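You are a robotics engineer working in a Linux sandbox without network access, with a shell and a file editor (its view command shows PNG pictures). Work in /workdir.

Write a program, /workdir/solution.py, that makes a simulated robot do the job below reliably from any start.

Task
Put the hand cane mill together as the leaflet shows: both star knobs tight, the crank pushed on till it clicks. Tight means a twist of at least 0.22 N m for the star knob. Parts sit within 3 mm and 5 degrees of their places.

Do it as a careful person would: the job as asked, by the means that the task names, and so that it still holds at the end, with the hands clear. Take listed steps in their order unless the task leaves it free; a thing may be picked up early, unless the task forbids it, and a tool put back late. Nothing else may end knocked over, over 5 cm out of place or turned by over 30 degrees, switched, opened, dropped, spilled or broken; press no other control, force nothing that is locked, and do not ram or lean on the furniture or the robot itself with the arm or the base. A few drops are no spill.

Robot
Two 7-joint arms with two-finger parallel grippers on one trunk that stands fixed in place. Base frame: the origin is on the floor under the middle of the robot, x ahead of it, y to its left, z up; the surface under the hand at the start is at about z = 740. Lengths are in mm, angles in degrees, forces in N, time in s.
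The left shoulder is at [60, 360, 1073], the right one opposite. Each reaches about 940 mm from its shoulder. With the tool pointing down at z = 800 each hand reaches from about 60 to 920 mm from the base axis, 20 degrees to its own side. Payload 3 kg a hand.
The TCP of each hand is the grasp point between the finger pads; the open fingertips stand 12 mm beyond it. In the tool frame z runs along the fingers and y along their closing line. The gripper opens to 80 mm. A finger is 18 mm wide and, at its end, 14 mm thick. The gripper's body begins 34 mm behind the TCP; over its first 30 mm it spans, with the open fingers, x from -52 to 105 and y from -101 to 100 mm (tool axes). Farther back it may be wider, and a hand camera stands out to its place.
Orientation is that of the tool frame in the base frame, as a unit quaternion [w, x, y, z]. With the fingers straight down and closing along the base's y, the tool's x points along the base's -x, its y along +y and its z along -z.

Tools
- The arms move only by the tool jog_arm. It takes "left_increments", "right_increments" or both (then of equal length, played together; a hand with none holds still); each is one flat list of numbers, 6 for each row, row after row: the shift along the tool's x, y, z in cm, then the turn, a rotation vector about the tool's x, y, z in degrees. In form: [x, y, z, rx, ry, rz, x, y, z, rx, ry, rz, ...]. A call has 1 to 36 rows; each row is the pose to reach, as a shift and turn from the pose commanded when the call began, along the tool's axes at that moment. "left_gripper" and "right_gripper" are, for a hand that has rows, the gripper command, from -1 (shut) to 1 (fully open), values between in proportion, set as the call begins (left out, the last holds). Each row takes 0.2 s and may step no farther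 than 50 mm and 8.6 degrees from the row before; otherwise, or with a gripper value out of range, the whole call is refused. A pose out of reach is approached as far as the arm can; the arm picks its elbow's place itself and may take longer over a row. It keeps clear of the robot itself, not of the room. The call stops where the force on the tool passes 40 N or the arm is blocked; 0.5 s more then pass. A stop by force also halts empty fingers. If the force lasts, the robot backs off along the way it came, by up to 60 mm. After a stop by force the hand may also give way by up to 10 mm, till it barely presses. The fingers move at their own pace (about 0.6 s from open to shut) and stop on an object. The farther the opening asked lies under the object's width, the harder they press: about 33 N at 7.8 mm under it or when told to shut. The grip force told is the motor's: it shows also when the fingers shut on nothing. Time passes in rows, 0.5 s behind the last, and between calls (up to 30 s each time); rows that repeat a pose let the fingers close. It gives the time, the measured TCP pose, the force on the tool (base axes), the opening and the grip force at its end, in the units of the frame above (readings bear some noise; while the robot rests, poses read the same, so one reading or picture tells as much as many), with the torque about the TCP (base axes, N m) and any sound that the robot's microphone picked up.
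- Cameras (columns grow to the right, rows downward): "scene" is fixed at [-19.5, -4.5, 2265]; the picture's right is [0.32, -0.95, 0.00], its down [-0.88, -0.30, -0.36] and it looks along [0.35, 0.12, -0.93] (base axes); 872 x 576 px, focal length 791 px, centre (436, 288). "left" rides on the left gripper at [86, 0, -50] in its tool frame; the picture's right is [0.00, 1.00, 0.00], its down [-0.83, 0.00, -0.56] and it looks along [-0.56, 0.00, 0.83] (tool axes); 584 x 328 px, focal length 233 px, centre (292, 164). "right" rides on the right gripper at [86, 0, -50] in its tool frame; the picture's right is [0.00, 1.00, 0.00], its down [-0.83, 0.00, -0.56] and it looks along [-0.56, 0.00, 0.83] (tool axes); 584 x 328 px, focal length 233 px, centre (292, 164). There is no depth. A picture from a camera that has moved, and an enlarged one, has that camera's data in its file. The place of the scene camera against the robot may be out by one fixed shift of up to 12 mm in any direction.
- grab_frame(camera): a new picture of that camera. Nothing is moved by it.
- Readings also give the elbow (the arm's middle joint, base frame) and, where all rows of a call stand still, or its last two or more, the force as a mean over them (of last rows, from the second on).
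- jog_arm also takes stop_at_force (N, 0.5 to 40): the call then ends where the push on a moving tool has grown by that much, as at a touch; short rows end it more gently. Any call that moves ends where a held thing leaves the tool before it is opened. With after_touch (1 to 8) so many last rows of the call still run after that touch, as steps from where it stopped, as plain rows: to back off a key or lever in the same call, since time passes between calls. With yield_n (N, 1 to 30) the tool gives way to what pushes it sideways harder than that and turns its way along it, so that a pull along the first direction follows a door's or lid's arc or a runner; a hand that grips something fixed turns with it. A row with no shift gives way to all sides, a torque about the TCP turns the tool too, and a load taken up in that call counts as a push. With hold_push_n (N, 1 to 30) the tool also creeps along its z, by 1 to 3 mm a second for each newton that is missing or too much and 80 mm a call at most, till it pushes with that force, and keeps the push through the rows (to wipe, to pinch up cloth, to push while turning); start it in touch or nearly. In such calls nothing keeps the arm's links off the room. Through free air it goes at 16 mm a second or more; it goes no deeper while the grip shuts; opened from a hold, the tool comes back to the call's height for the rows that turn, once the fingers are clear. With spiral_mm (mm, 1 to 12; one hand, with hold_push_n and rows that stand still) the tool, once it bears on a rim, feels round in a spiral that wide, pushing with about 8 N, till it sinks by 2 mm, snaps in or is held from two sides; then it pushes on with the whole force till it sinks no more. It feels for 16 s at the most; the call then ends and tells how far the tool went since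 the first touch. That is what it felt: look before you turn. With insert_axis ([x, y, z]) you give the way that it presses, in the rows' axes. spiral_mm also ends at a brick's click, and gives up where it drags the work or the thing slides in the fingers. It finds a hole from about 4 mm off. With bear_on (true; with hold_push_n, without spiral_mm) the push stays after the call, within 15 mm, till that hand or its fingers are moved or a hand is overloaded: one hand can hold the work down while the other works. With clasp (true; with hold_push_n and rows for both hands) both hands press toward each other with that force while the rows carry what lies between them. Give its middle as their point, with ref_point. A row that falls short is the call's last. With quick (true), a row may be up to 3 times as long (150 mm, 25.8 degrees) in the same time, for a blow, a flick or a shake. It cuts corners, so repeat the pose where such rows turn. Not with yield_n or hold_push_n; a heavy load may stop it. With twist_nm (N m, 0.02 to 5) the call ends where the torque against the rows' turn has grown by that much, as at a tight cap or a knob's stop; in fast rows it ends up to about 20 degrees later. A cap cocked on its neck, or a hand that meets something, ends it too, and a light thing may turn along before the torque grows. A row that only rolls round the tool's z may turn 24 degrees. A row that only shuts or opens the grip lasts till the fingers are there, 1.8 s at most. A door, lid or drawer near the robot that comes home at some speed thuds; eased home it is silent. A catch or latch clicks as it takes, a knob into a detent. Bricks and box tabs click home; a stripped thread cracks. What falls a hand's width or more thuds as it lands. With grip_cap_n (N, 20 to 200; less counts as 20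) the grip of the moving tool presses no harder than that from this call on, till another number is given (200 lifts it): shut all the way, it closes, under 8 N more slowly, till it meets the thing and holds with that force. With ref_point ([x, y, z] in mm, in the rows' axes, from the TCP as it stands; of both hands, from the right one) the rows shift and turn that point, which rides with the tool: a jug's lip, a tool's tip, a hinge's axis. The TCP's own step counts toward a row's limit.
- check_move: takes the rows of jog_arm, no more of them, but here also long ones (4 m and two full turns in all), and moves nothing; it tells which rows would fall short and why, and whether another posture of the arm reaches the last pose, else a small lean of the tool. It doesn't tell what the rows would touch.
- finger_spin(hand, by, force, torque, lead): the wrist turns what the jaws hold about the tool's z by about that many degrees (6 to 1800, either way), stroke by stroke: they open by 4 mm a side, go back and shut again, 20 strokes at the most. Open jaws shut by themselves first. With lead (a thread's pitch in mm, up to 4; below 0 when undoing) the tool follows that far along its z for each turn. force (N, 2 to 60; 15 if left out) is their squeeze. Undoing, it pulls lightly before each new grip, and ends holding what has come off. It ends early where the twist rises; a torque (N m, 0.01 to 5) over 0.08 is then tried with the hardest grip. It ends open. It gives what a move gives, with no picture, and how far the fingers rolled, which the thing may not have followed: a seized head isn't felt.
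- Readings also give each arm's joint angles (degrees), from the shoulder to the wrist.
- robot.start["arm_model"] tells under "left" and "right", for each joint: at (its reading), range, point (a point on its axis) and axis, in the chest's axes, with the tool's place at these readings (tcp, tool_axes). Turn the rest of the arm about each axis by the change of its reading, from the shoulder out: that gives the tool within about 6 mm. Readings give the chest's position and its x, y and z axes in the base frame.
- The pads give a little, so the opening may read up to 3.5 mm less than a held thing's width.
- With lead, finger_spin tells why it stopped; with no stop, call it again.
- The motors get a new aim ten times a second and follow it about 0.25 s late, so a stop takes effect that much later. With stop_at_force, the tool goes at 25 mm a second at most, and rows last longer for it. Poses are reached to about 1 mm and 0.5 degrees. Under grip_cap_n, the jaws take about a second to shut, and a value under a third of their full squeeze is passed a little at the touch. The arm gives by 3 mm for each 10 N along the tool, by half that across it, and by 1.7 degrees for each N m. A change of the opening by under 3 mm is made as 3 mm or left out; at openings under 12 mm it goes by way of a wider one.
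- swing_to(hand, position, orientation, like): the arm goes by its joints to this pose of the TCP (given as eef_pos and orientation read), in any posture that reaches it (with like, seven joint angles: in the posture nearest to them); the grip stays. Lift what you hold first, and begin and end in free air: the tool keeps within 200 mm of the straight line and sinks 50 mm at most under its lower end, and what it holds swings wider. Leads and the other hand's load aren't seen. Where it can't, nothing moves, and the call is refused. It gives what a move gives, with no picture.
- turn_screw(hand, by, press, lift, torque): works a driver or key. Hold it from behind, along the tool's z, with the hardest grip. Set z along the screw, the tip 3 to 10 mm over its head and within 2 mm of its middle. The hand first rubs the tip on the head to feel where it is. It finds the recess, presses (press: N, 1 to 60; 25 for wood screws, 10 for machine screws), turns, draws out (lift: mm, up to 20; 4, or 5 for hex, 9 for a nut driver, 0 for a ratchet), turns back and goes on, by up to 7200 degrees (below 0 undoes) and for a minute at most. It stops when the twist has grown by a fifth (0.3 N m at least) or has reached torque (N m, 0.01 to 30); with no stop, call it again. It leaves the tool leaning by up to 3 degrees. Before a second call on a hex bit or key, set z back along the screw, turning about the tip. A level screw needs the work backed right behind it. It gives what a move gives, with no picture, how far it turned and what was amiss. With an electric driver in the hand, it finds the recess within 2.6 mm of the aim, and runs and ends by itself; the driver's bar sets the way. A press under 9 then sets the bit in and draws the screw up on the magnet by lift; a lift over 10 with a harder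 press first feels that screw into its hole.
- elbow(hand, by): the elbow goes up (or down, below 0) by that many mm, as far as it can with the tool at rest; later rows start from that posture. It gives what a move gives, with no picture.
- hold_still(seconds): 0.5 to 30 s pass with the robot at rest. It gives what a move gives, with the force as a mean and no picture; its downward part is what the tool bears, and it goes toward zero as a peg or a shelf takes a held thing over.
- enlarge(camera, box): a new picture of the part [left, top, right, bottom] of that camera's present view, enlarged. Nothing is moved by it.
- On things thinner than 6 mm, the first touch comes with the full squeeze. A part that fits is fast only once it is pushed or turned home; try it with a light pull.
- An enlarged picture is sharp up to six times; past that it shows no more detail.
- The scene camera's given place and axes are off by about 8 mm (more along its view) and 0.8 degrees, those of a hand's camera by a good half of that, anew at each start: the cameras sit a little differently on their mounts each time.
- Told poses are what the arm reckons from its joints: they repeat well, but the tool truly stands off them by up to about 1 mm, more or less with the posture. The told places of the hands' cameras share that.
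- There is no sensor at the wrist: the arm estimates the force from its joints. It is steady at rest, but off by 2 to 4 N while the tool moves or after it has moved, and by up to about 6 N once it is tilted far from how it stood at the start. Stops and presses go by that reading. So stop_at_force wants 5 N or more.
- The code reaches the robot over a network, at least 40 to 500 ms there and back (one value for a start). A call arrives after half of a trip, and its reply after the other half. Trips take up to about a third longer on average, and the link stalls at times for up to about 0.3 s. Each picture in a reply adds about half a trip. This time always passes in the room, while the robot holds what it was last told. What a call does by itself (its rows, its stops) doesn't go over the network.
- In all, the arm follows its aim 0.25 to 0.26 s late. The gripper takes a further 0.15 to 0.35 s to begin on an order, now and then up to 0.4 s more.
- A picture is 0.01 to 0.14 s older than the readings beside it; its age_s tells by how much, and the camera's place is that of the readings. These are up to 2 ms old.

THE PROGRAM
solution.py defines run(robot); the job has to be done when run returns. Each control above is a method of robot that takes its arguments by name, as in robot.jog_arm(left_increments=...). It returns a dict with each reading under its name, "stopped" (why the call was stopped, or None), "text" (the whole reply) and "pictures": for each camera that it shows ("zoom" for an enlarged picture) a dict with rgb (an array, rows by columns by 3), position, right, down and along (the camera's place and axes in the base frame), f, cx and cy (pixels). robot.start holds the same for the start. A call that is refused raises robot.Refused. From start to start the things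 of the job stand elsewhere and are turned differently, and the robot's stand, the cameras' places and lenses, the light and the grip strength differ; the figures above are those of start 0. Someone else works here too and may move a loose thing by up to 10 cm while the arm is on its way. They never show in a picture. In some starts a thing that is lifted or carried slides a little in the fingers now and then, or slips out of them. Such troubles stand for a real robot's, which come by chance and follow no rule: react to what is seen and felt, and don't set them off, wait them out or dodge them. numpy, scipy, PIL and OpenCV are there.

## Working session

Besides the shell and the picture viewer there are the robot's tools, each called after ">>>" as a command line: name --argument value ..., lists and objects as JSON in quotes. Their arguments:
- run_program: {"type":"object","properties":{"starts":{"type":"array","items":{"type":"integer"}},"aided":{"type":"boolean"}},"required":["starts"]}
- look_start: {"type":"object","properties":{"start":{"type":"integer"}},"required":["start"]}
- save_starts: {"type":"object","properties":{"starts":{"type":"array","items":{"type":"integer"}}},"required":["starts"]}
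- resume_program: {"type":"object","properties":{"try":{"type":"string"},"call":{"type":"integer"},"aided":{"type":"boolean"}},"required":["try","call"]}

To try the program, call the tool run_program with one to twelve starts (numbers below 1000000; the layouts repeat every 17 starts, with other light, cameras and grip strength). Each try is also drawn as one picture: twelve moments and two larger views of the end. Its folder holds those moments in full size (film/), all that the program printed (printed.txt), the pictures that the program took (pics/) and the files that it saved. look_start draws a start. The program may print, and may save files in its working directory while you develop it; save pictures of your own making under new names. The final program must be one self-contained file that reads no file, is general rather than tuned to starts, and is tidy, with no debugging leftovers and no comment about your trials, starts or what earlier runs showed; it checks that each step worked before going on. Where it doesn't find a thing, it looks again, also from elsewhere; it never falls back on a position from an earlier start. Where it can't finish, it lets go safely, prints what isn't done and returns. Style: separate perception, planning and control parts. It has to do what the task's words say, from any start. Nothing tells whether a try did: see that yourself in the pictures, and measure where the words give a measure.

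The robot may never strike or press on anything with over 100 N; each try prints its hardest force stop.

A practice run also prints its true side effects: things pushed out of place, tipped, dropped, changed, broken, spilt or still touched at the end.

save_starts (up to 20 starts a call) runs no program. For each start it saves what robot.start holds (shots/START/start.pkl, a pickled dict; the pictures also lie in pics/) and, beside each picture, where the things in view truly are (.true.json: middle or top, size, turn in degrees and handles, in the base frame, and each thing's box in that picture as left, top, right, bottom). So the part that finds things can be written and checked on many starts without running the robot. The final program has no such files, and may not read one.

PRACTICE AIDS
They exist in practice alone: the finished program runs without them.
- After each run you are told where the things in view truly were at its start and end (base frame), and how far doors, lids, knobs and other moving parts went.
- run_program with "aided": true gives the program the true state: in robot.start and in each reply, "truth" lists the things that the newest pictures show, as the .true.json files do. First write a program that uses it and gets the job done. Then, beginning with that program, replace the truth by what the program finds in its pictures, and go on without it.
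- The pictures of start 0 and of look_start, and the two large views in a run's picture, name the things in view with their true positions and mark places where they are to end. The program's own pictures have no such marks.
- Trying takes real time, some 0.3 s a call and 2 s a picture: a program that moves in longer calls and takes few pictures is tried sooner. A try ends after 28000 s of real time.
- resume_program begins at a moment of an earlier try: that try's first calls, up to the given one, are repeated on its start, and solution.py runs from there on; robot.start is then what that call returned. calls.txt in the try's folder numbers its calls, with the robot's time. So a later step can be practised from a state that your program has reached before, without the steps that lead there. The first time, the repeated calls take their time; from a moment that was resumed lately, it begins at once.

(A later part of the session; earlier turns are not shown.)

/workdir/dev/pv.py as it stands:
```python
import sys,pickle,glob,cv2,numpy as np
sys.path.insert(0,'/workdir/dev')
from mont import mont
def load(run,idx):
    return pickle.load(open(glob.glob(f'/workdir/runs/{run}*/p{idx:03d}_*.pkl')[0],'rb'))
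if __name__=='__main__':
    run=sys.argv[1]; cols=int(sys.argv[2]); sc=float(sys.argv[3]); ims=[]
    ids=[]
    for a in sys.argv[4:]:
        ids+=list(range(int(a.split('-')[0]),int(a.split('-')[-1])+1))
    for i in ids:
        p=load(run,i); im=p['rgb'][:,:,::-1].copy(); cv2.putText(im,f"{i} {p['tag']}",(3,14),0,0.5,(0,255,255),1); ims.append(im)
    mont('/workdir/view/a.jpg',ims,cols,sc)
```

```bash
cd /workdir && cat src/35_scene.py; cat dev/build.sh; cat dev/x1.py; cat dev/hooks.py | head -120
```

```text
def calibrate(views, frame):
    """A hand camera's error on its mount and the frame's pose, from views of the frame and the fingers."""
    correction, guess = np.eye(4), frame
    slack = np.array([4, 4, 10, 0.5, 0.5, 0.5, 10, 10, 0.5, 0.03, 0.03, 3])
    for reach in (14, 12, 9, 7, 5, 4, 3, 2, 1.5, 1, 0.6):
        matches, levers = [], []
        for view in views:
            view.pose = view.told @ correction
            matches.append(EdgeMatch(view, FRAME.shape, frame, reach))
            levers.append(np.c_[-matches[-1].levers(view.pose), matches[-1].levers(frame)])
            if reach < 3:
                matches.append(EdgeMatch(view, *view.blockers[0], reach))
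                levers.append(np.pad(-matches[-1].levers(view.pose), ((0, 0), (0, 6))))
        step = settle(matches, levers, np.r_[unscrew(correction), unscrew(inverse(guess) @ frame)], slack, reach)
        correction, frame = correction @ screw(step[:6]), frame @ screw(step[6:])
    for view in views:
        view.pose = view.told @ correction
    return correction, frame


@lru_cache(maxsize=20)
def squeezed_buffer(opening):
    squeeze = np.diag([1, min((opening + 0.8) / 22, 1), 1, 1])
    return replace(BUFFER, shape=Shape([piece.moved(squeeze) for piece in BUFFER.shape.pieces], 1.0))


def held_pose(views, thing, tool, opening, others):
    """Where a thing is in the fingers: as it was, unless it is clearly seen to have slid or turned."""
    kind = squeezed_buffer(opening) if thing.kind is BUFFER else thing.kind
    sag = 3 if kind is PAN else 0.4
    roll = FIXED if kind.period == ROUND else 0.4
    firm, slid = [0.4, 0.3, 0.4, sag, 0.7, roll], [4, 0.3, 4, sag, 6, roll]
    found = []
    for slack, reach, doubt in ((firm, 3, 0), (slid, 2, 0.08), (slid, 6, 0.08), (slid, 12, 0.12)):
        pose = fit(views, kind.shape, thing.pose, slack, reach, others, tool)
        found.append((rated(views, kind, pose, others), doubt))
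    return max(found, key=lambda entry: entry[0].score - entry[1])[0]


class Camera:
    def __init__(self, robot, name):
        self.robot = robot
        self.name = name
        self.correction = np.eye(4)
        self.clarity = 1.0

    def view(self, blockers=()):
        return View(self.robot.grab_frame(camera=self.name)["pictures"][self.name], self.correction, self.clarity, blockers)

    def close_up(self, view, spot, radius):
        """An enlarged view round a spot of the present view, or that view itself if little would be gained."""
        zoom = min(view.size[1] / (2 * radius * view.scale(spot)), 4)
        if zoom < 1.4:
            return view
        half = view.size / zoom / 2
        middle = np.clip(view.project(spot), half, view.size - half)
        reply = self.robot.enlarge(camera=self.name, box=[int(edge) for edge in (*middle - half, *middle + half)])
        return View(reply["pictures"]["zoom"], self.correction, self.clarity, view.blockers)


# Kinds that look alike go together. The ones that are easiest to tell come first.
FAMILIES = [(COVER,), (BRIDGE,), (LEAFLET,), (BUFFER,), (KNOB,), (LONG_ROLLER, SHORT_ROLLER), (RACK,),
            (PINNED_BLOCK, LOW_BLOCK, TALL_BLOCK), (CRANK,), (SIEVE,), (PAN,)]
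SUPPORTS = (FRAME, PAN, SIEVE, SHORT_ROLLER, LONG_ROLLER, BRIDGE, RACK, STAND)
HARD_TO_TELL = (SHORT_ROLLER, COVER)


def in_place(pose, places):
    return any(np.less(apart(pose, place), (3, 5)).all() for place in places)


def family_of(kind):
    return next(family for family in FAMILIES if kind in family)


class Scene:
    """What is known to stand where on the table, and which sightings have turned out to be mirages."""

    def __init__(self, robot):
        self.camera = Camera(robot, "scene")
        self.frame = None
        self.table = WITHIN_REACH
        self.things = []
        self.strangers = []
        self.mirages = []
        self.last_seen = {}

    def solids(self, without=None):
        return [thing.solid for thing in self.things if thing is not without]

    def loose(self, kind):
        return [thing for thing in self.things if thing.loose and thing.kind is kind]

    def fitted(self, kind):
        return next(thing for thing in self.things if not thing.loose and thing.kind is kind)

    def missing(self, family):
        return [kind for kind in family for _ in range(kind.count - sum(thing.kind is kind for thing in self.things))]

    def likes(self, kind):
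        """The kinds that may be taken for one, as far as any of them are still to be fitted."""
        return [like for like in family_of(kind) if self.loose(like) or self.missing([like])]

    def forget(self, thing):
        self.things = [other for other in self.things if other is not thing]
        if not thing.doubtful:
            self.last_seen[thing.kind] = thing.spot

    def note(self, thing):
        """Adds a thing seen from close by. If it is one too many, the others of its kind have to be found anew."""
        if not self.missing([thing.kind]):
            for other in self.loose(thing.kind):
                self.forget(other)
        self.things.append(thing)

    # With the scene camera

    def find_frame(self, overview):
        for frame in survey(overview, self.camera.close_up, [FRAME], [], WITHIN_REACH):
            self.frame = replace(frame, loose=False)
            self.things = [self.frame]
            self.table = table_top(overview, plain_stretch(overview, frame))

    def find_missing(self, overview, tumbled):
        for family in FAMILIES:
            if self.missing(family):
                known = self.things + [mirage for mirage in self.mirages if mirage.kind in family]
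                found = survey(overview, self.camera.close_up, self.missing(family), known, self.table, tumbled)
                self.things += [replace(thing, doubtful=tumbled or thing.kind in HARD_TO_TELL) for thing in found]
        if self.missing([STAND]):
            self.things += [Thing(STAND, bridge.pose @ shift(z=-BRIDGE.level)) for bridge in self.loose(BRIDGE)]
        for thing in self.things:
            thing.loose &= thing.kind not in (LEAFLET, RACK, STAND)

    def take_stock(self, arms):
        overview = self.camera.view(arms)
        self.find_frame(overview)
        if self.frame is not None:
            self.find_missing(overview, tumbled=False)
            self.strangers = strangers(overview, plain_stretch(overview, self.frame), self.solids())

    def align(self, frame_pose):
        """Takes out the scene camera's error, given where a hand camera sees the frame."""
        error = frame_pose @ inverse(self.frame.pose)
        view = self.camera.view()
        self.camera.correction = inverse(view.told) @ error @ view.pose
        self.strangers = [(shape, error @ pose) for shape, pose in self.strangers]
        for thing in self.things:
            thing.pose = error @ thing.pose

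    def is_gone(self, overview, thing):
        shape, others = thing.kind.shape, self.solids(thing)
        if share_in_sight(overview.eye, thing, overview.blockers + others) < 0.8:
            return False
        pose = fit([overview], shape, thing.pose, standing_slack(3), 3, others, shift(*thing.middle))
        if rated([overview], thing.kind, pose, others).score > FAIR_MATCH:
            return False
        view = self.camera.close_up(overview, thing.middle, 2 * shape.radius)
        return search([view], thing.kind, thing.pose, 10, 20, others).score < FAIR_MATCH

    def refresh(self, arms):
        """Forgets the loose things that are seen to be gone, and looks for all that are missing."""
        overview = self.camera.view(arms)
        for thing in self.things:
            if thing.loose and self.is_gone(overview, thing):
                self.forget(thing)
        self.find_missing(overview, tumbled=True)

    # With the views of a hand camera

    def inspect(self, views, thing):
        """Measures a loose thing from close by, which also shows whether it was taken for its like."""
        others = self.solids(thing)
        return reconsider(views, search(views, thing.kind, thing.pose, 10, 20, others), self.likes(thing.kind), others)

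    def touch_up(self, views, thing):
        """Corrects a loose thing's pose if the views happen to show it clearly."""
        if views[-1].shows(views[-1].project(thing.middle), 20):
            seen = search(views, thing.kind, thing.pose, 9, 6, self.solids(thing))
            if seen.score > 1.2 * thing.kind.chance:
                thing.pose = seen.pose

    def remeasure(self, views, thing):
        """A fixed thing's pose as the arm reckons it in its present posture."""
        others = self.solids(thing)
        pose = fit(views, thing.kind.shape, thing.pose, [0.5, 0.5, 0.3, 0.03, 0.03, 0.1], 2, others)
        return pose if rated(views, thing.kind, pose, others).score > FAIR_MATCH else thing.pose

    def confirm(self, views, thing, poses):
        """Whether the views show a thing in one of some poses; if so, that pose is noted."""
        others = self.solids(thing)
        guess = best(rated(views, thing.kind, pose, others) for pose in poses).pose
        pose = fit(views, thing.kind.shape, guess, [1.5, 1.5, 0.2, 0.2, 0.2, 2], 3, others, shift(*guess[:3, 3]))
        thing.score = rated(views, thing.kind, pose, others).score
        seen = thing.score > FAIR_MATCH and in_place(pose, poses)
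        if seen:
            thing.pose = pose
        return seen

    def leads(self, views, kind):
        """The likeliest spots for a missing thing, which may lie on another."""
        others = [thing.solid for thing in self.things
                  if thing.kind not in SUPPORTS or kind.tint in (None, thing.kind.tint)]
        return blobs(views, kind, others, self.table, np.arange(8, 200, 6), 3)

    def identify(self, views, kind, spot, guesses):
        """Works out how a missing thing of a kind, or its like, lies at a spot. Tells whether one is there."""
        others, kinds = self.solids(), self.likes(kind)

        def likeliest(*groups):
            above = [thing for thing in itertools.chain(*groups) if thing.kind.shape.bottom(thing.pose) > TABLE - 4]
            return best([Thing(kind, shift(*spot)), *above])

        seen = likeliest(*(recognise(views, like, spot, like.lies, others) for like in kinds))
        askew = likeliest([search(views, seen.kind, seen.pose, 0, 0, others, free=True)],
                          (search(views, kind, guess, 5, 60, others, free=True) for guess in guesses))
        if max(seen.score, askew.score) < 1.4 * kind.chance:
            askew = likeliest([askew], recognise_askew(views, kind, spot, others))
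        seen = reconsider(views, askew if askew.score > seen.score + 0.07 else seen, kinds, others)
        if seen.convinces:
            self.note(seen)
        else:
            self.mirages.append(Thing(kind, guesses[0]))
        return seen.convinces
#!/bin/bash
# build.sh final | build.sh [STOP] [RESUME_PKL] [EXP]
cd /workdir
cat src/*.py > solution.py
if [ "$1" != final ]; then
  cat dev/debug.py >> solution.py
  R=${2:+/workdir/$2}; X=${3:+/workdir/$3}
  echo "_STOP=${1:-99}; _RESUME='$R'; _EXP='$X'" >> solution.py
fi
python3 -c "exec(open('solution.py').read())"
_S=int(_os.getcwd().split('start')[-1]); _old=Job.screw_on
def _screw(job,arm):
    knob=arm.held; p=knob.middle
    if len(job.fastened)==0 and _S in (1,3): L=(0.07,0.12,0.17,0.22,0.3,0.3,0.4,0.5,0.7,1.0,1.5)
    elif _S in (1,3,5): L=(0.3,0.4,0.5,0.7)
    else: return _old(job,arm)
    for tq in L:
        for _ in range(5):
            st=arm.spin(tq)
            if st: break
        r=arm.reply; arm.look()
        x=min((x for x in _G.truth if x['name']=='star knob'),key=lambda x:np.linalg.norm(x['centre']-p))
        _log('TQ',tq,st[:60],r.get('fingers rolled'),r.get('strokes'),r.get('heard'),x['centre'],x['yaw'])
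    _log('TX',r['text'][:900].replace('\n',' | '),x)
Job.screw_on=_screw
def _state(s,seats):
    _G.job=s; i=[k for k,x in enumerate(LEAFLET_STEPS) if seats[0] in x][0]
    if all(x in s.filled for x in seats): return
    s.__dict__.pop('prepare',None); _dump(s,f'state{i:02d}_c{_G.n}.pkl'); _log(f'==== STEP {i} {seats[0].kind.name} call {_G.n} t {_G.t}')
    if i>=_STOP: raise SystemExit('stop')
_wrap(Job,'do_step',_state)
_wrap(Job,'prepare',lambda s:setattr(_G,'job',s))
_wrap(Setback,'__init__',lambda s,*a:_log('!! SETBACK',*a))
_wrap(Scene,'take_stock',None,lambda r,b,s,*a:_log('stock',' '.join(f"{t.kind.name[:4]}{t.score*100:.0f}" for t in s.things),'strangers',[(_v(sh.middle[:2],0),round(sh.radius)) for sh,_ in s.strangers]))
_wrap(Scene,'refresh',lambda s,*a:list(s.things),lambda r,b,s,*a:[_log('refresh','gone' if t in b else 'new',t.kind.name,_v(t.middle,0),'%.2f'%t.score,'up',_v(t.pose[2,:3]),_tr(t)) for t in b+s.things if (t in b)!=(t in s.things)])
_wrap(globals(),'calibrate',None,lambda r,b,views,fr:_log('calib',_v(unscrew(r[0]),2),'frame',_v(unscrew(r[1]),2),'score %.2f'%rated(views,FRAME,r[1]).score,_shot('cal',views,[(FRAME.shape,r[1])],fr)))
_wrap(Scene,'inspect',None,lambda r,b,s,views,th:_log('inspect',th.kind.name[:6],'' if r.kind is th.kind else '->'+r.kind.name,'%.2f'%r.score,_d(th.pose,r.pose),_tr(r),_shot('insp',views,[r.solid],(s,th))))
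_wrap(globals(),'held_pose',None,lambda r,b,views,th,tool,op,others:_log('held',th.kind.name[:6],'%.2f'%r.score,_v(unscrew(inverse(tool)@r.pose@inverse(th.pose)@tool)),_tr(r),_shot('held',views,[r.solid],(th,tool,others))))
_wrap(Scene,'remeasure',None,lambda r,b,s,views,th:_log('remeasure',th.kind.name[:6],r is not th.pose,_d(th.pose,r)))
_wrap(Scene,'touch_up',lambda s,v,th:th.pose,lambda r,b,s,views,th:_log('touch_up',th.kind.name[:6],_d(b,th.pose)))
_wrap(Scene,'confirm',lambda s,v,th,*a:th.pose,lambda r,b,s,views,th,*a:_log('confirm',th.kind.name[:6],r,'%.2f'%th.score,'vis %.2f'%share_in_sight(views[0].eye,th,s.solids(th)+views[0].blockers),_d(b,th.pose),_tr(th),_shot('conf',views,[th.solid],(s,th,b))))
_wrap(Scene,'leads',None,lambda r,b,s,views,kind:_log('leads',kind.name[:6],[_v(p,0) for p in r],_shot('leads',views,[],(s,kind))))
_wrap(Scene,'identify',None,lambda r,b,s,views,kind,spot,g:_log('identify',kind.name[:6],_v(spot,0),r,*((s.things[-1].kind.name[:6],'%.2f'%s.things[-1].score,_v(s.things[-1].middle,0),'up',_v(s.things[-1].pose[2,:3],2),_tr(s.things[-1])) if r else ()),_shot('id',views,[s.things[-1].solid]*int(r),(s,kind,spot,g,r))))
_wrap(Planner,'next_transfer',None,lambda p,b,*a:_log('PLAN',p.thing.kind.name,p.hand,'seat' if p.seat else 'MOVE','from',_v(p.take.pose[:2,3],0),'to',_v(p.leave.pose[:3,3],0),'cost %.0f+%.0f'%(p.take.cost,p.leave.cost),'w',p.grip.width,'lean %.0f'%lean(p.take.pose@p.grip.pose)))
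```

```bash
cd /workdir && grep -h "SETBACK" runs/02[3-7]*/log.txt | sed 's/^[0-9. ]*//' | sed 's/.*SETBACK//' | sed 's/[0-9]\+/N/g' | sort | uniq -c | sort -rn | head -50; dev/py -c "
import pickle
s=pickle.load(open('shots/0/start.pkl','rb'));print(s['arm_model']['left']['range'])"; grep -h "TQ" runs/027_start[135]/log.txt | cut -c1-170 | head -60
```

```text
     84  the gear cover stuck N mm short of where it was to go
     84  no hand can get at the pinned bearing block
     31  the left hand did not arrive: out of reach
     30  the star knob stuck N mm short of where it was to go
     23  the right hand did not arrive: out of reach
     21  the place is out of the arm's reach
     19  no hand can get at the pulp sieve
     18  the right arm refused a move: it found no way there; nothing moved
     11  the gear cover lies where no hand can get at it
      7  the left hand did not arrive: stopped in row N (left hand): the held thing left the tool; the commanded pose is now the measured one
      5  the gear cover slipped out of the fingers
      4  the pulp sieve is no longer as it was
      4  the pinned bearing block is no longer as it was
      3  the pinned bearing block slipped out of the fingers
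      3  the low bearing block slipped out of the fingers
      3  the gear cover is no longer as it was
      2  the star knob bound on its thread
      2  the short roller slipped out of the fingers
      2  the right hand did not arrive: stopped in row N (right hand): the held thing left the tool; the commanded pose is now the measured one
      2  the pulp sieve does not sit in the fingers as it should
      2  the left arm refused a move: it found no way there; nothing moved
      1  the tall bearing block was not where the fingers reached for it
      1  the tall bearing block stuck N mm short of where it was to go
      1  the tall bearing block is no longer as it was
      1  the star knob is no longer as it was
      1  the star knob could not be brought to hand
      1  the short roller lies where no hand can get at it
      1  the rubber buffer was not where the fingers reached for it
      1  the pulp sieve stuck N mm short of where it was to go
      1  the low bearing block was not where the fingers reached for it
      1  the long roller slipped out of the fingers
      1  the juice pan was not where the fingers reached for it
      1  the juice pan is no longer as it was
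      1  the gear cover could not be brought to hand
      1  the crank slipped out of the fingers
      1  the crank does not sit in the fingers as it should
      1  the bridge plate slipped out of the fingers
[[-164.0, 164.0], [-99.0, 99.0], [-164.0, 164.0], [6.0, 174.0], [-164.0, 164.0], [-33.0, 179.0], [-209.0, 119.0]]
TQ 0.07 the twist at the wrist rose to the torque asked for 364.0 7 None [548.0, 140.0, 920.0] -2.0
TQ 0.12 the twist at the wrist rose to the torque asked for 2.0 2 None [548.0, 140.0, 920.0] -2.0
TQ 0.17 the twist at the wrist rose to the torque asked for 2.0 2 None [548.0, 140.0, 920.0] -4.0
TQ 0.22 the twist at the wrist rose to the torque asked for 1.0 2 None [548.0, 140.0, 920.0] -8.0
TQ 0.3 the twist at the wrist rose to the torque asked for 1.0 2 None [548.0, 140.0, 920.0] -9.0
TQ 0.3 the twist at the wrist rose to the torque asked for 1.0 2 None [548.0, 140.0, 920.0] -10.0
TQ 0.4 the twist at the wrist rose to the torque asked for 1.0 2 None [548.0, 140.0, 920.0] -13.0
TQ 0.5 the twist at the wrist rose to the torque asked for 154.0 5 None [548.0, 140.0, 920.0] -15.0
TQ 0.7 the twist at the wrist rose to the torque asked for 206.0 4 None [548.0, 140.0, 920.0] -20.0
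TQ 1.0 it turns too hard, or the strokes slip, at about 0.82 N m 220.0 4 None [548.0, 140.0, 920.0] -22.0
TQ 1.5 it turns too hard, or the strokes slip, at about 0.80 N m 103.0 4 None [548.0, 140.0, 920.0] -21.0
TQ 0.3 the twist at the wrist rose to the torque asked for 209.0 4 None [507.0, 23.0, 920.0] -125.0
TQ 0.4 the twist at the wrist rose to the torque asked for 1.0 2 None [507.0, 23.0, 920.0] -132.0
TQ 0.5 the twist at the wrist rose to the torque asked for 1.0 2 None [507.0, 23.0, 920.0] -137.0
TQ 0.7 the twist at the wrist rose to the torque asked for 183.0 4 None [507.0, 23.0, 920.0] -148.0
TQ 0.07 the twist at the wrist rose to the torque asked for 437.0 5 None [608.0, 292.0, 920.0] -178.0
TQ 0.12 the twist at the wrist rose to the torque asked for 1.0 2 None [608.0, 292.0, 920.0] 174.0
TQ 0.17 the twist at the wrist rose to the torque asked for 1.0 2 None [608.0, 292.0, 920.0] 170.0
TQ 0.22 the twist at the wrist rose to the torque asked for 0.0 2 None [608.0, 292.0, 920.0] 169.0
TQ 0.3 the twist at the wrist rose to the torque asked for 1.0 2 None [608.0, 292.0, 920.0] 167.0
TQ 0.3 the twist at the wrist rose to the torque asked for 0.0 2 None [608.0, 292.0, 920.0] 167.0
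TQ 0.4 the twist at the wrist rose to the torque asked for 414.0 7 None [608.0, 292.0, 920.0] 165.0
TQ 0.5 the twist at the wrist rose to the torque asked for 215.0 5 None [608.0, 292.0, 920.0] 162.0
TQ 0.7 the twist at the wrist rose to the torque asked for 472.0 6 None [608.0, 292.0, 920.0] 156.0
TQ 1.0 it turns too hard, or the strokes slip, at about 0.80 N m 279.0 5 None [608.0, 292.0, 920.0] 155.0
TQ 1.5 it turns too hard, or the strokes slip, at about 1.06 N m 694.0 8 None [608.0, 292.0, 920.0] 153.0
TQ 0.3 the twist at the wrist rose to the torque asked for 209.0 4 None [565.0, 176.0, 920.0] -6.0
TQ 0.4 the twist at the wrist rose to the torque asked for 1.0 2 None [565.0, 176.0, 920.0] -15.0
TQ 0.5 the twist at the wrist rose to the torque asked for 1.0 2 None [565.0, 176.0, 920.0] -18.0
TQ 0.7 the twist at the wrist rose to the torque asked for 375.0 6 None [565.0, 176.0, 920.0] -31.0
TQ 0.3 the twist at the wrist rose to the torque asked for 191.0 4 None [605.0, 120.0, 920.0] -62.0
TQ 0.4 the twist at the wrist rose to the torque asked for 2.0 2 None [605.0, 120.0, 920.0] -67.0
TQ 0.5 the twist at the wrist rose to the torque asked for 127.0 3 None [605.0, 120.0, 920.0] -69.0
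TQ 0.7 the twist at the wrist rose to the torque asked for 234.0 4 None [605.0, 120.0, 920.0] -73.0
TQ 0.3 the twist at the wrist rose to the torque asked for 135.0 3 None [639.0, 239.0, 920.0] 111.0
TQ 0.4 the twist at the wrist rose to the torque asked for 1.0 2 None [639.0, 239.0, 920.0] 108.0
TQ 0.5 the twist at the wrist rose to the torque asked for 264.0 4 None [639.0, 239.0, 920.0] 104.0
TQ 0.7 the twist at the wrist rose to the torque asked for 535.0 7 None [639.0, 239.0, 920.0] 101.0
```

```bash
cd /workdir && cat dev/p2.py dev/sub.py dev/lib.py; cat dev/debug.py | cut -c1-220
```

```text
from lib import *; from lib import _undump
st=pickle.load(open('shots/0/start.pkl','rb')); L={h:Linkage(st,h) for h in('left','right')}
def at_step(s,i):
    sc=_undump(f'dev/scene{s}.pkl')
    for step in LEAFLET_STEPS[:i]:
        for seat in step:
            th=sc.loose(seat.kind)[0]; th.pose=seat.homes(sc)[0]; th.loose=False
    return sc
def settle_(th):
    r=nearest_rest(th); tw=max(th.kind.twins(th.pose),key=lambda t:t[2,:3]@r[2,:3])
    m=th.middle; R=tipped(tw[:3,:3]@r[2,:3]); th.pose=shift(z=TABLE)@th.kind.shape.grounded(shift(*m)@R@shift(*-m)@tw)
def chain(sc,seats):
    pl=Planner(sc,L); out=[]; seats=list(seats)
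    for n in range(10):
        try: p=pl.next_transfer(seats)
        except Setback as e: return out+['FAIL']
        out.append(f"{p.hand[0]}{p.take.cost:.0f}" if p.seat else f"[{p.thing.kind.name[:3]}:{p.hand[0]}{p.take.cost:.0f} w{p.grip.width:.0f} t{lean(p.take.pose@p.grip.pose):.0f}>{lean(p.leave.pose@p.grip.pose):.0f}]")
        p.thing.pose=p.leave.pose
        if p.seat:
            p.thing.loose=False; seats.remove(p.seat)
            if not seats: return out
        else: settle_(p.thing)
    return out+['LOOP']
if __name__=='__main__':
  rng=np.random.default_rng(int(sys.argv[1])); mode=sys.argv[2]
  for i in map(int,sys.argv[3:]):
    kind=LEAFLET_STEPS[i][0].kind
    for j,rest in enumerate(kind.rests):
      for rep in range(2):
        s=rng.integers(12); sc=at_step(s,i); seats=list(LEAFLET_STEPS[i])
        if len(seats)>1:
            seat=seats.pop(rng.integers(2)); th=sc.loose(kind)[0]; th.pose=seat.homes(sc)[0]; th.loose=False
        th=sc.loose(kind)[0]; c=th.middle if mode=='own' else sc.frame.middle
        while True:
            p=shift(*c[:2]+rng.uniform(-1,1,2)*(100 if mode=='own' else 170),TABLE)@turn(z=rng.uniform(0,360))@rest
            if room(kind.shape,p,sc.solids(th),3)>1 and sc.table.clearance(p[None,:3,3])[0]<-30: break
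        th.pose=p; t=time.time(); r=chain(sc,seats)
        print(kind.name[:6],j,'s',s,V(apply(inverse(sc.frame.pose),p[:3,3])[:2] if mode!='own' else p[:2,3],0),' '.join(r),'%.0fs'%(time.time()-t),flush=True)
def sub(f,a,b):
    import glob
    f=glob.glob(f'/workdir/src/{f}*')[0] if f[0].isdigit() else f
    s=open(f).read(); assert s.count(a)==1,(f,s.count(a),a); open(f,'w').write(s.replace(a,b,1))
def cut(f,a,b,new):
    "replace from the start of a up to (not including) b"
    import glob
    f=glob.glob(f'/workdir/src/{f}*')[0] if f[0].isdigit() else f
    s=open(f).read(); assert s.count(a)==1,(f,s.count(a),a); i=s.index(a); j=s.index(b,i+len(a)) if b else len(s); open(f,'w').write(s[:i]+new+s[j:])
import sys,glob,pickle,json,time,os; sys.path.insert(0,'/workdir/dev')
from pv import load; from mont import mont
for f in sorted(glob.glob('/workdir/src/*.py')): exec(compile(open(f).read(),f,'exec'))
np.set_printoptions(suppress=True,precision=2,linewidth=170)
def draw(view,items,z=1,col=(255,0,255)):
    im=cv2.resize(view.rgb[:,:,::-1],None,fx=z,fy=z,interpolation=cv2.INTER_CUBIC)
    im=np.clip(im*max(1,100/im.mean()),0,255).astype(np.uint8)
    for shape,pose in items:
        for u,v in (view.outline(shape,pose,most=4000)[1]+.5)*z: im[int(v),int(u)]=col
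    return im
def scene_pics(s):
    return [pickle.load(open(f,'rb')) for f in sorted(glob.glob(f'/workdir/runs/007_start{s}/p0*.pkl'))]
def truth(s): return json.load(open(f'/workdir/shots/{s}/pics/000_scene.true.json'))['things']

_dbg=open('/workdir/dev/debug.py').read(); exec(_dbg[:_dbg.index('_run=run')])
def dbg(run,i): return _undump(f"/workdir/runs/{run.replace('_','_start')}/dbg/{i:03d}.pkl")
def level(p,z): return shift(*p[:2,3],z)@turn(z=heading(p))
V=_v
import re
def entries(run,pat):
    for f in sorted(glob.glob(f'/workdir/runs/{run}_start*/log.txt')):
        r=f.split('/')[-2].replace('start','')
        for l in open(f):
            if re.match(pat,l) and (m:=re.search(r'<(\d+)>',l)): yield r,int(m[1]),l.strip()
def picture(run,name):
    f=f"/workdir/runs/{run.replace('_','_start')}/pics/{name}"; j=json.load(open(f+'.json')); j['rgb']=cv2.imread(f+'.png')[:,:,::-1].copy(); return j


# ---------------- development hooks (not part of the final program) ----------------
import pickle as _pk, time as _tm, traceback as _tb, os as _os, io as _io, resource as _rs
cv2.setNumThreads(1)
np.set_printoptions(suppress=True, precision=2, linewidth=200)
class _G: log=None; n=0; pic=0; t=0; img=0; job=None; truth=None
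def _log(*a):
    if _G.log is None: _G.log=open('log.txt','w',buffering=1)
    print(*a,file=_G.log)
def _v(x,d=1): return '['+' '.join(f'{v:.{d}f}' for v in np.ravel(x))+']'
class _Robot:
    def __init__(s,r): s._r=r; s.start=r.start; s.Refused=r.Refused
    def __getattr__(s,name):
        def f(**kw):
            _G.n+=1
            try: r=getattr(s._r,name)(**kw)
            except s._r.Refused as e: _log(f'  {_G.n} {name} REFUSED',e); raise
            _G.t=r.get('time',_G.t); _G.truth=r.get('truth') or _G.truth
            if name not in('grab_frame','enlarge'):
                h=kw.get('hand') or ('left' if 'left_increments' in kw else 'right')
                inc=kw.get(h+'_increments',[]); opt={k.replace(h+'_',''):(round(v,2) if isinstance(v,float) else v) for k,v in kw.items() if not k.endswith('increments') and k not in('hand','position','orientation','like
                extra={k:v for k,v in r.items() if not k.startswith(('left_','right_','chest','text','truth','pictures','time')) and 'joints allow' not in k and not k.startswith('stopped in') and name!='elbow' and v is n
                _log(f"  {_G.n} {_G.t:.0f}s {h[0]} {name[:5]} n{len(inc)//6}",opt or '',_v(r[h+'_eef_pos']),'F',_v(r[h+'_force'],0),'M',_v(r[h+'_moment'],2),'w',r[h+'_grip_width'],'q',_v(r[h+'_joint angles'],0),('## '+st
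            return r
        return f
_CONST={}
def _consts():
    if not _CONST:
        for k,v in list(globals().items()):
            if isinstance(v,Kind): _CONST['k'+v.name]=v; _CONST['s'+v.name]=v.shape
        for i,st in enumerate(LEAFLET_STEPS):
            for j,se in enumerate(st): _CONST[f'seat{i}_{j}']=se
    return _CONST
class _P(_pk.Pickler):
    def persistent_id(s,o):
        if isinstance(o,_Robot): return 'robot'
        if isinstance(o,(Kind,Shape,Seat)):
            for k,v in _consts().items():
                if v is o: return k
        if isinstance(o,Shape): return ('shape',[(p.corners,p.tint) for p in o.pieces],o.spacing)
        if isinstance(o,View): return ('view',cv2.imencode('.png',o.rgb)[1],o.told,o.pose,o.focal,o.centre,o.blockers,o.clarity)
        if isinstance(o,type) and o.__name__ in globals() and o.__module__==Shape.__module__: return ('class',o.__name__)
class _U(_pk.Unpickler):
    robot=None
    def persistent_load(s,k):
        if k=='robot': return s.robot
        if isinstance(k,str): return _consts()[k]
        if k[0]=='class': return globals()[k[1]]
        if k[0]=='shape': return Shape([Piece(*p) for p in k[1]],k[2])
        v=View.__new__(View); v.rgb=cv2.imdecode(k[1],1); v.told,v.pose,v.focal,v.centre,v.blockers,v.clarity=(*k[2:],1.0)[:6]; v.size=np.array(v.rgb.shape[1::-1]); return v
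def _dump(o,f): _P(open(f,'wb')).dump(o)
def _undump(f,robot=None): u=_U(open(f,'rb')); u.robot=robot; return u.load()
def _shot(tag,views,solids,data=None):
    _os.makedirs('dbg',exist_ok=True); _G.img+=1; ims=[]
    for v in views:
        im=v.rgb[:,:,::-1]; im=np.clip(im*max(1,100/im.mean()),0,255).astype(np.uint8)
        for sh,po in solids:
            for u,w in v.outline(sh,po,most=1500)[1]+.5: im[int(w),int(u)]=(255,0,255)
        cv2.putText(im,f'{_G.img} {tag}',(3,12),0,.45,(0,255,255)); ims.append(im)
    cv2.imwrite(f'dbg/{_G.img:03d}.jpg',np.hstack(ims),[1,88])
    if data is not None: _dump((views,data),f'dbg/{_G.img:03d}.pkl')
    return f'<{_G.img}>'
def _wrap(owner,name,before=None,after=None):
    d=owner if isinstance(owner,dict) else None
    if not (name in d if d else hasattr(owner,name)): return
    f=d[name] if d else getattr(owner,name)
    def g(*a,**k):
        b=before(*a,**k) if before else None
        r=f(*a,**k)
        if after: after(r,b,*a,**k)
        return r
    if d: d[name]=g
    else: setattr(owner,name,g)
def _d(a,b): return _v(unscrew(inverse(a)@b))
def _tr(th):
    c=[x for x in _G.truth or [] if x['name']==th.kind.name]
    if not c: return ''
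    x=min(c,key=lambda x:np.linalg.norm(x['centre']-th.middle)); return f"truth-est {_v(x['centre']-th.middle)} tilt {x['tilt']}"
def _hooks():
    exec(open('/workdir/dev/hooks.py').read(),globals())
_run=run
def run(robot):
    _hooks(); r=_Robot(robot); t0=_tm.time()
    try:
        if _RESUME:
            job=_undump(_RESUME,r); _G.job=job; _G.n=int(_RESUME.split('_c')[-1].split('.')[0])
            if _EXP: exec(open(_EXP).read(),{**globals(),'job':job,'robot':r})
            else:
                job.prepare=lambda:None; globals()['Job']=lambda r:job; _run(r)
        else:
            if _EXP: exec(open(_EXP).read(),globals())
            _run(r)
    except BaseException as e:
        _log(_tb.format_exc()); print('EXC',repr(e)[:300])
    print('filled',len(_G.job.filled),'cpu %.0f wall %.0f rss %d'%(_tm.process_time(),_tm.time()-t0,_rs.getrusage(0).ru_maxrss/1024))
```

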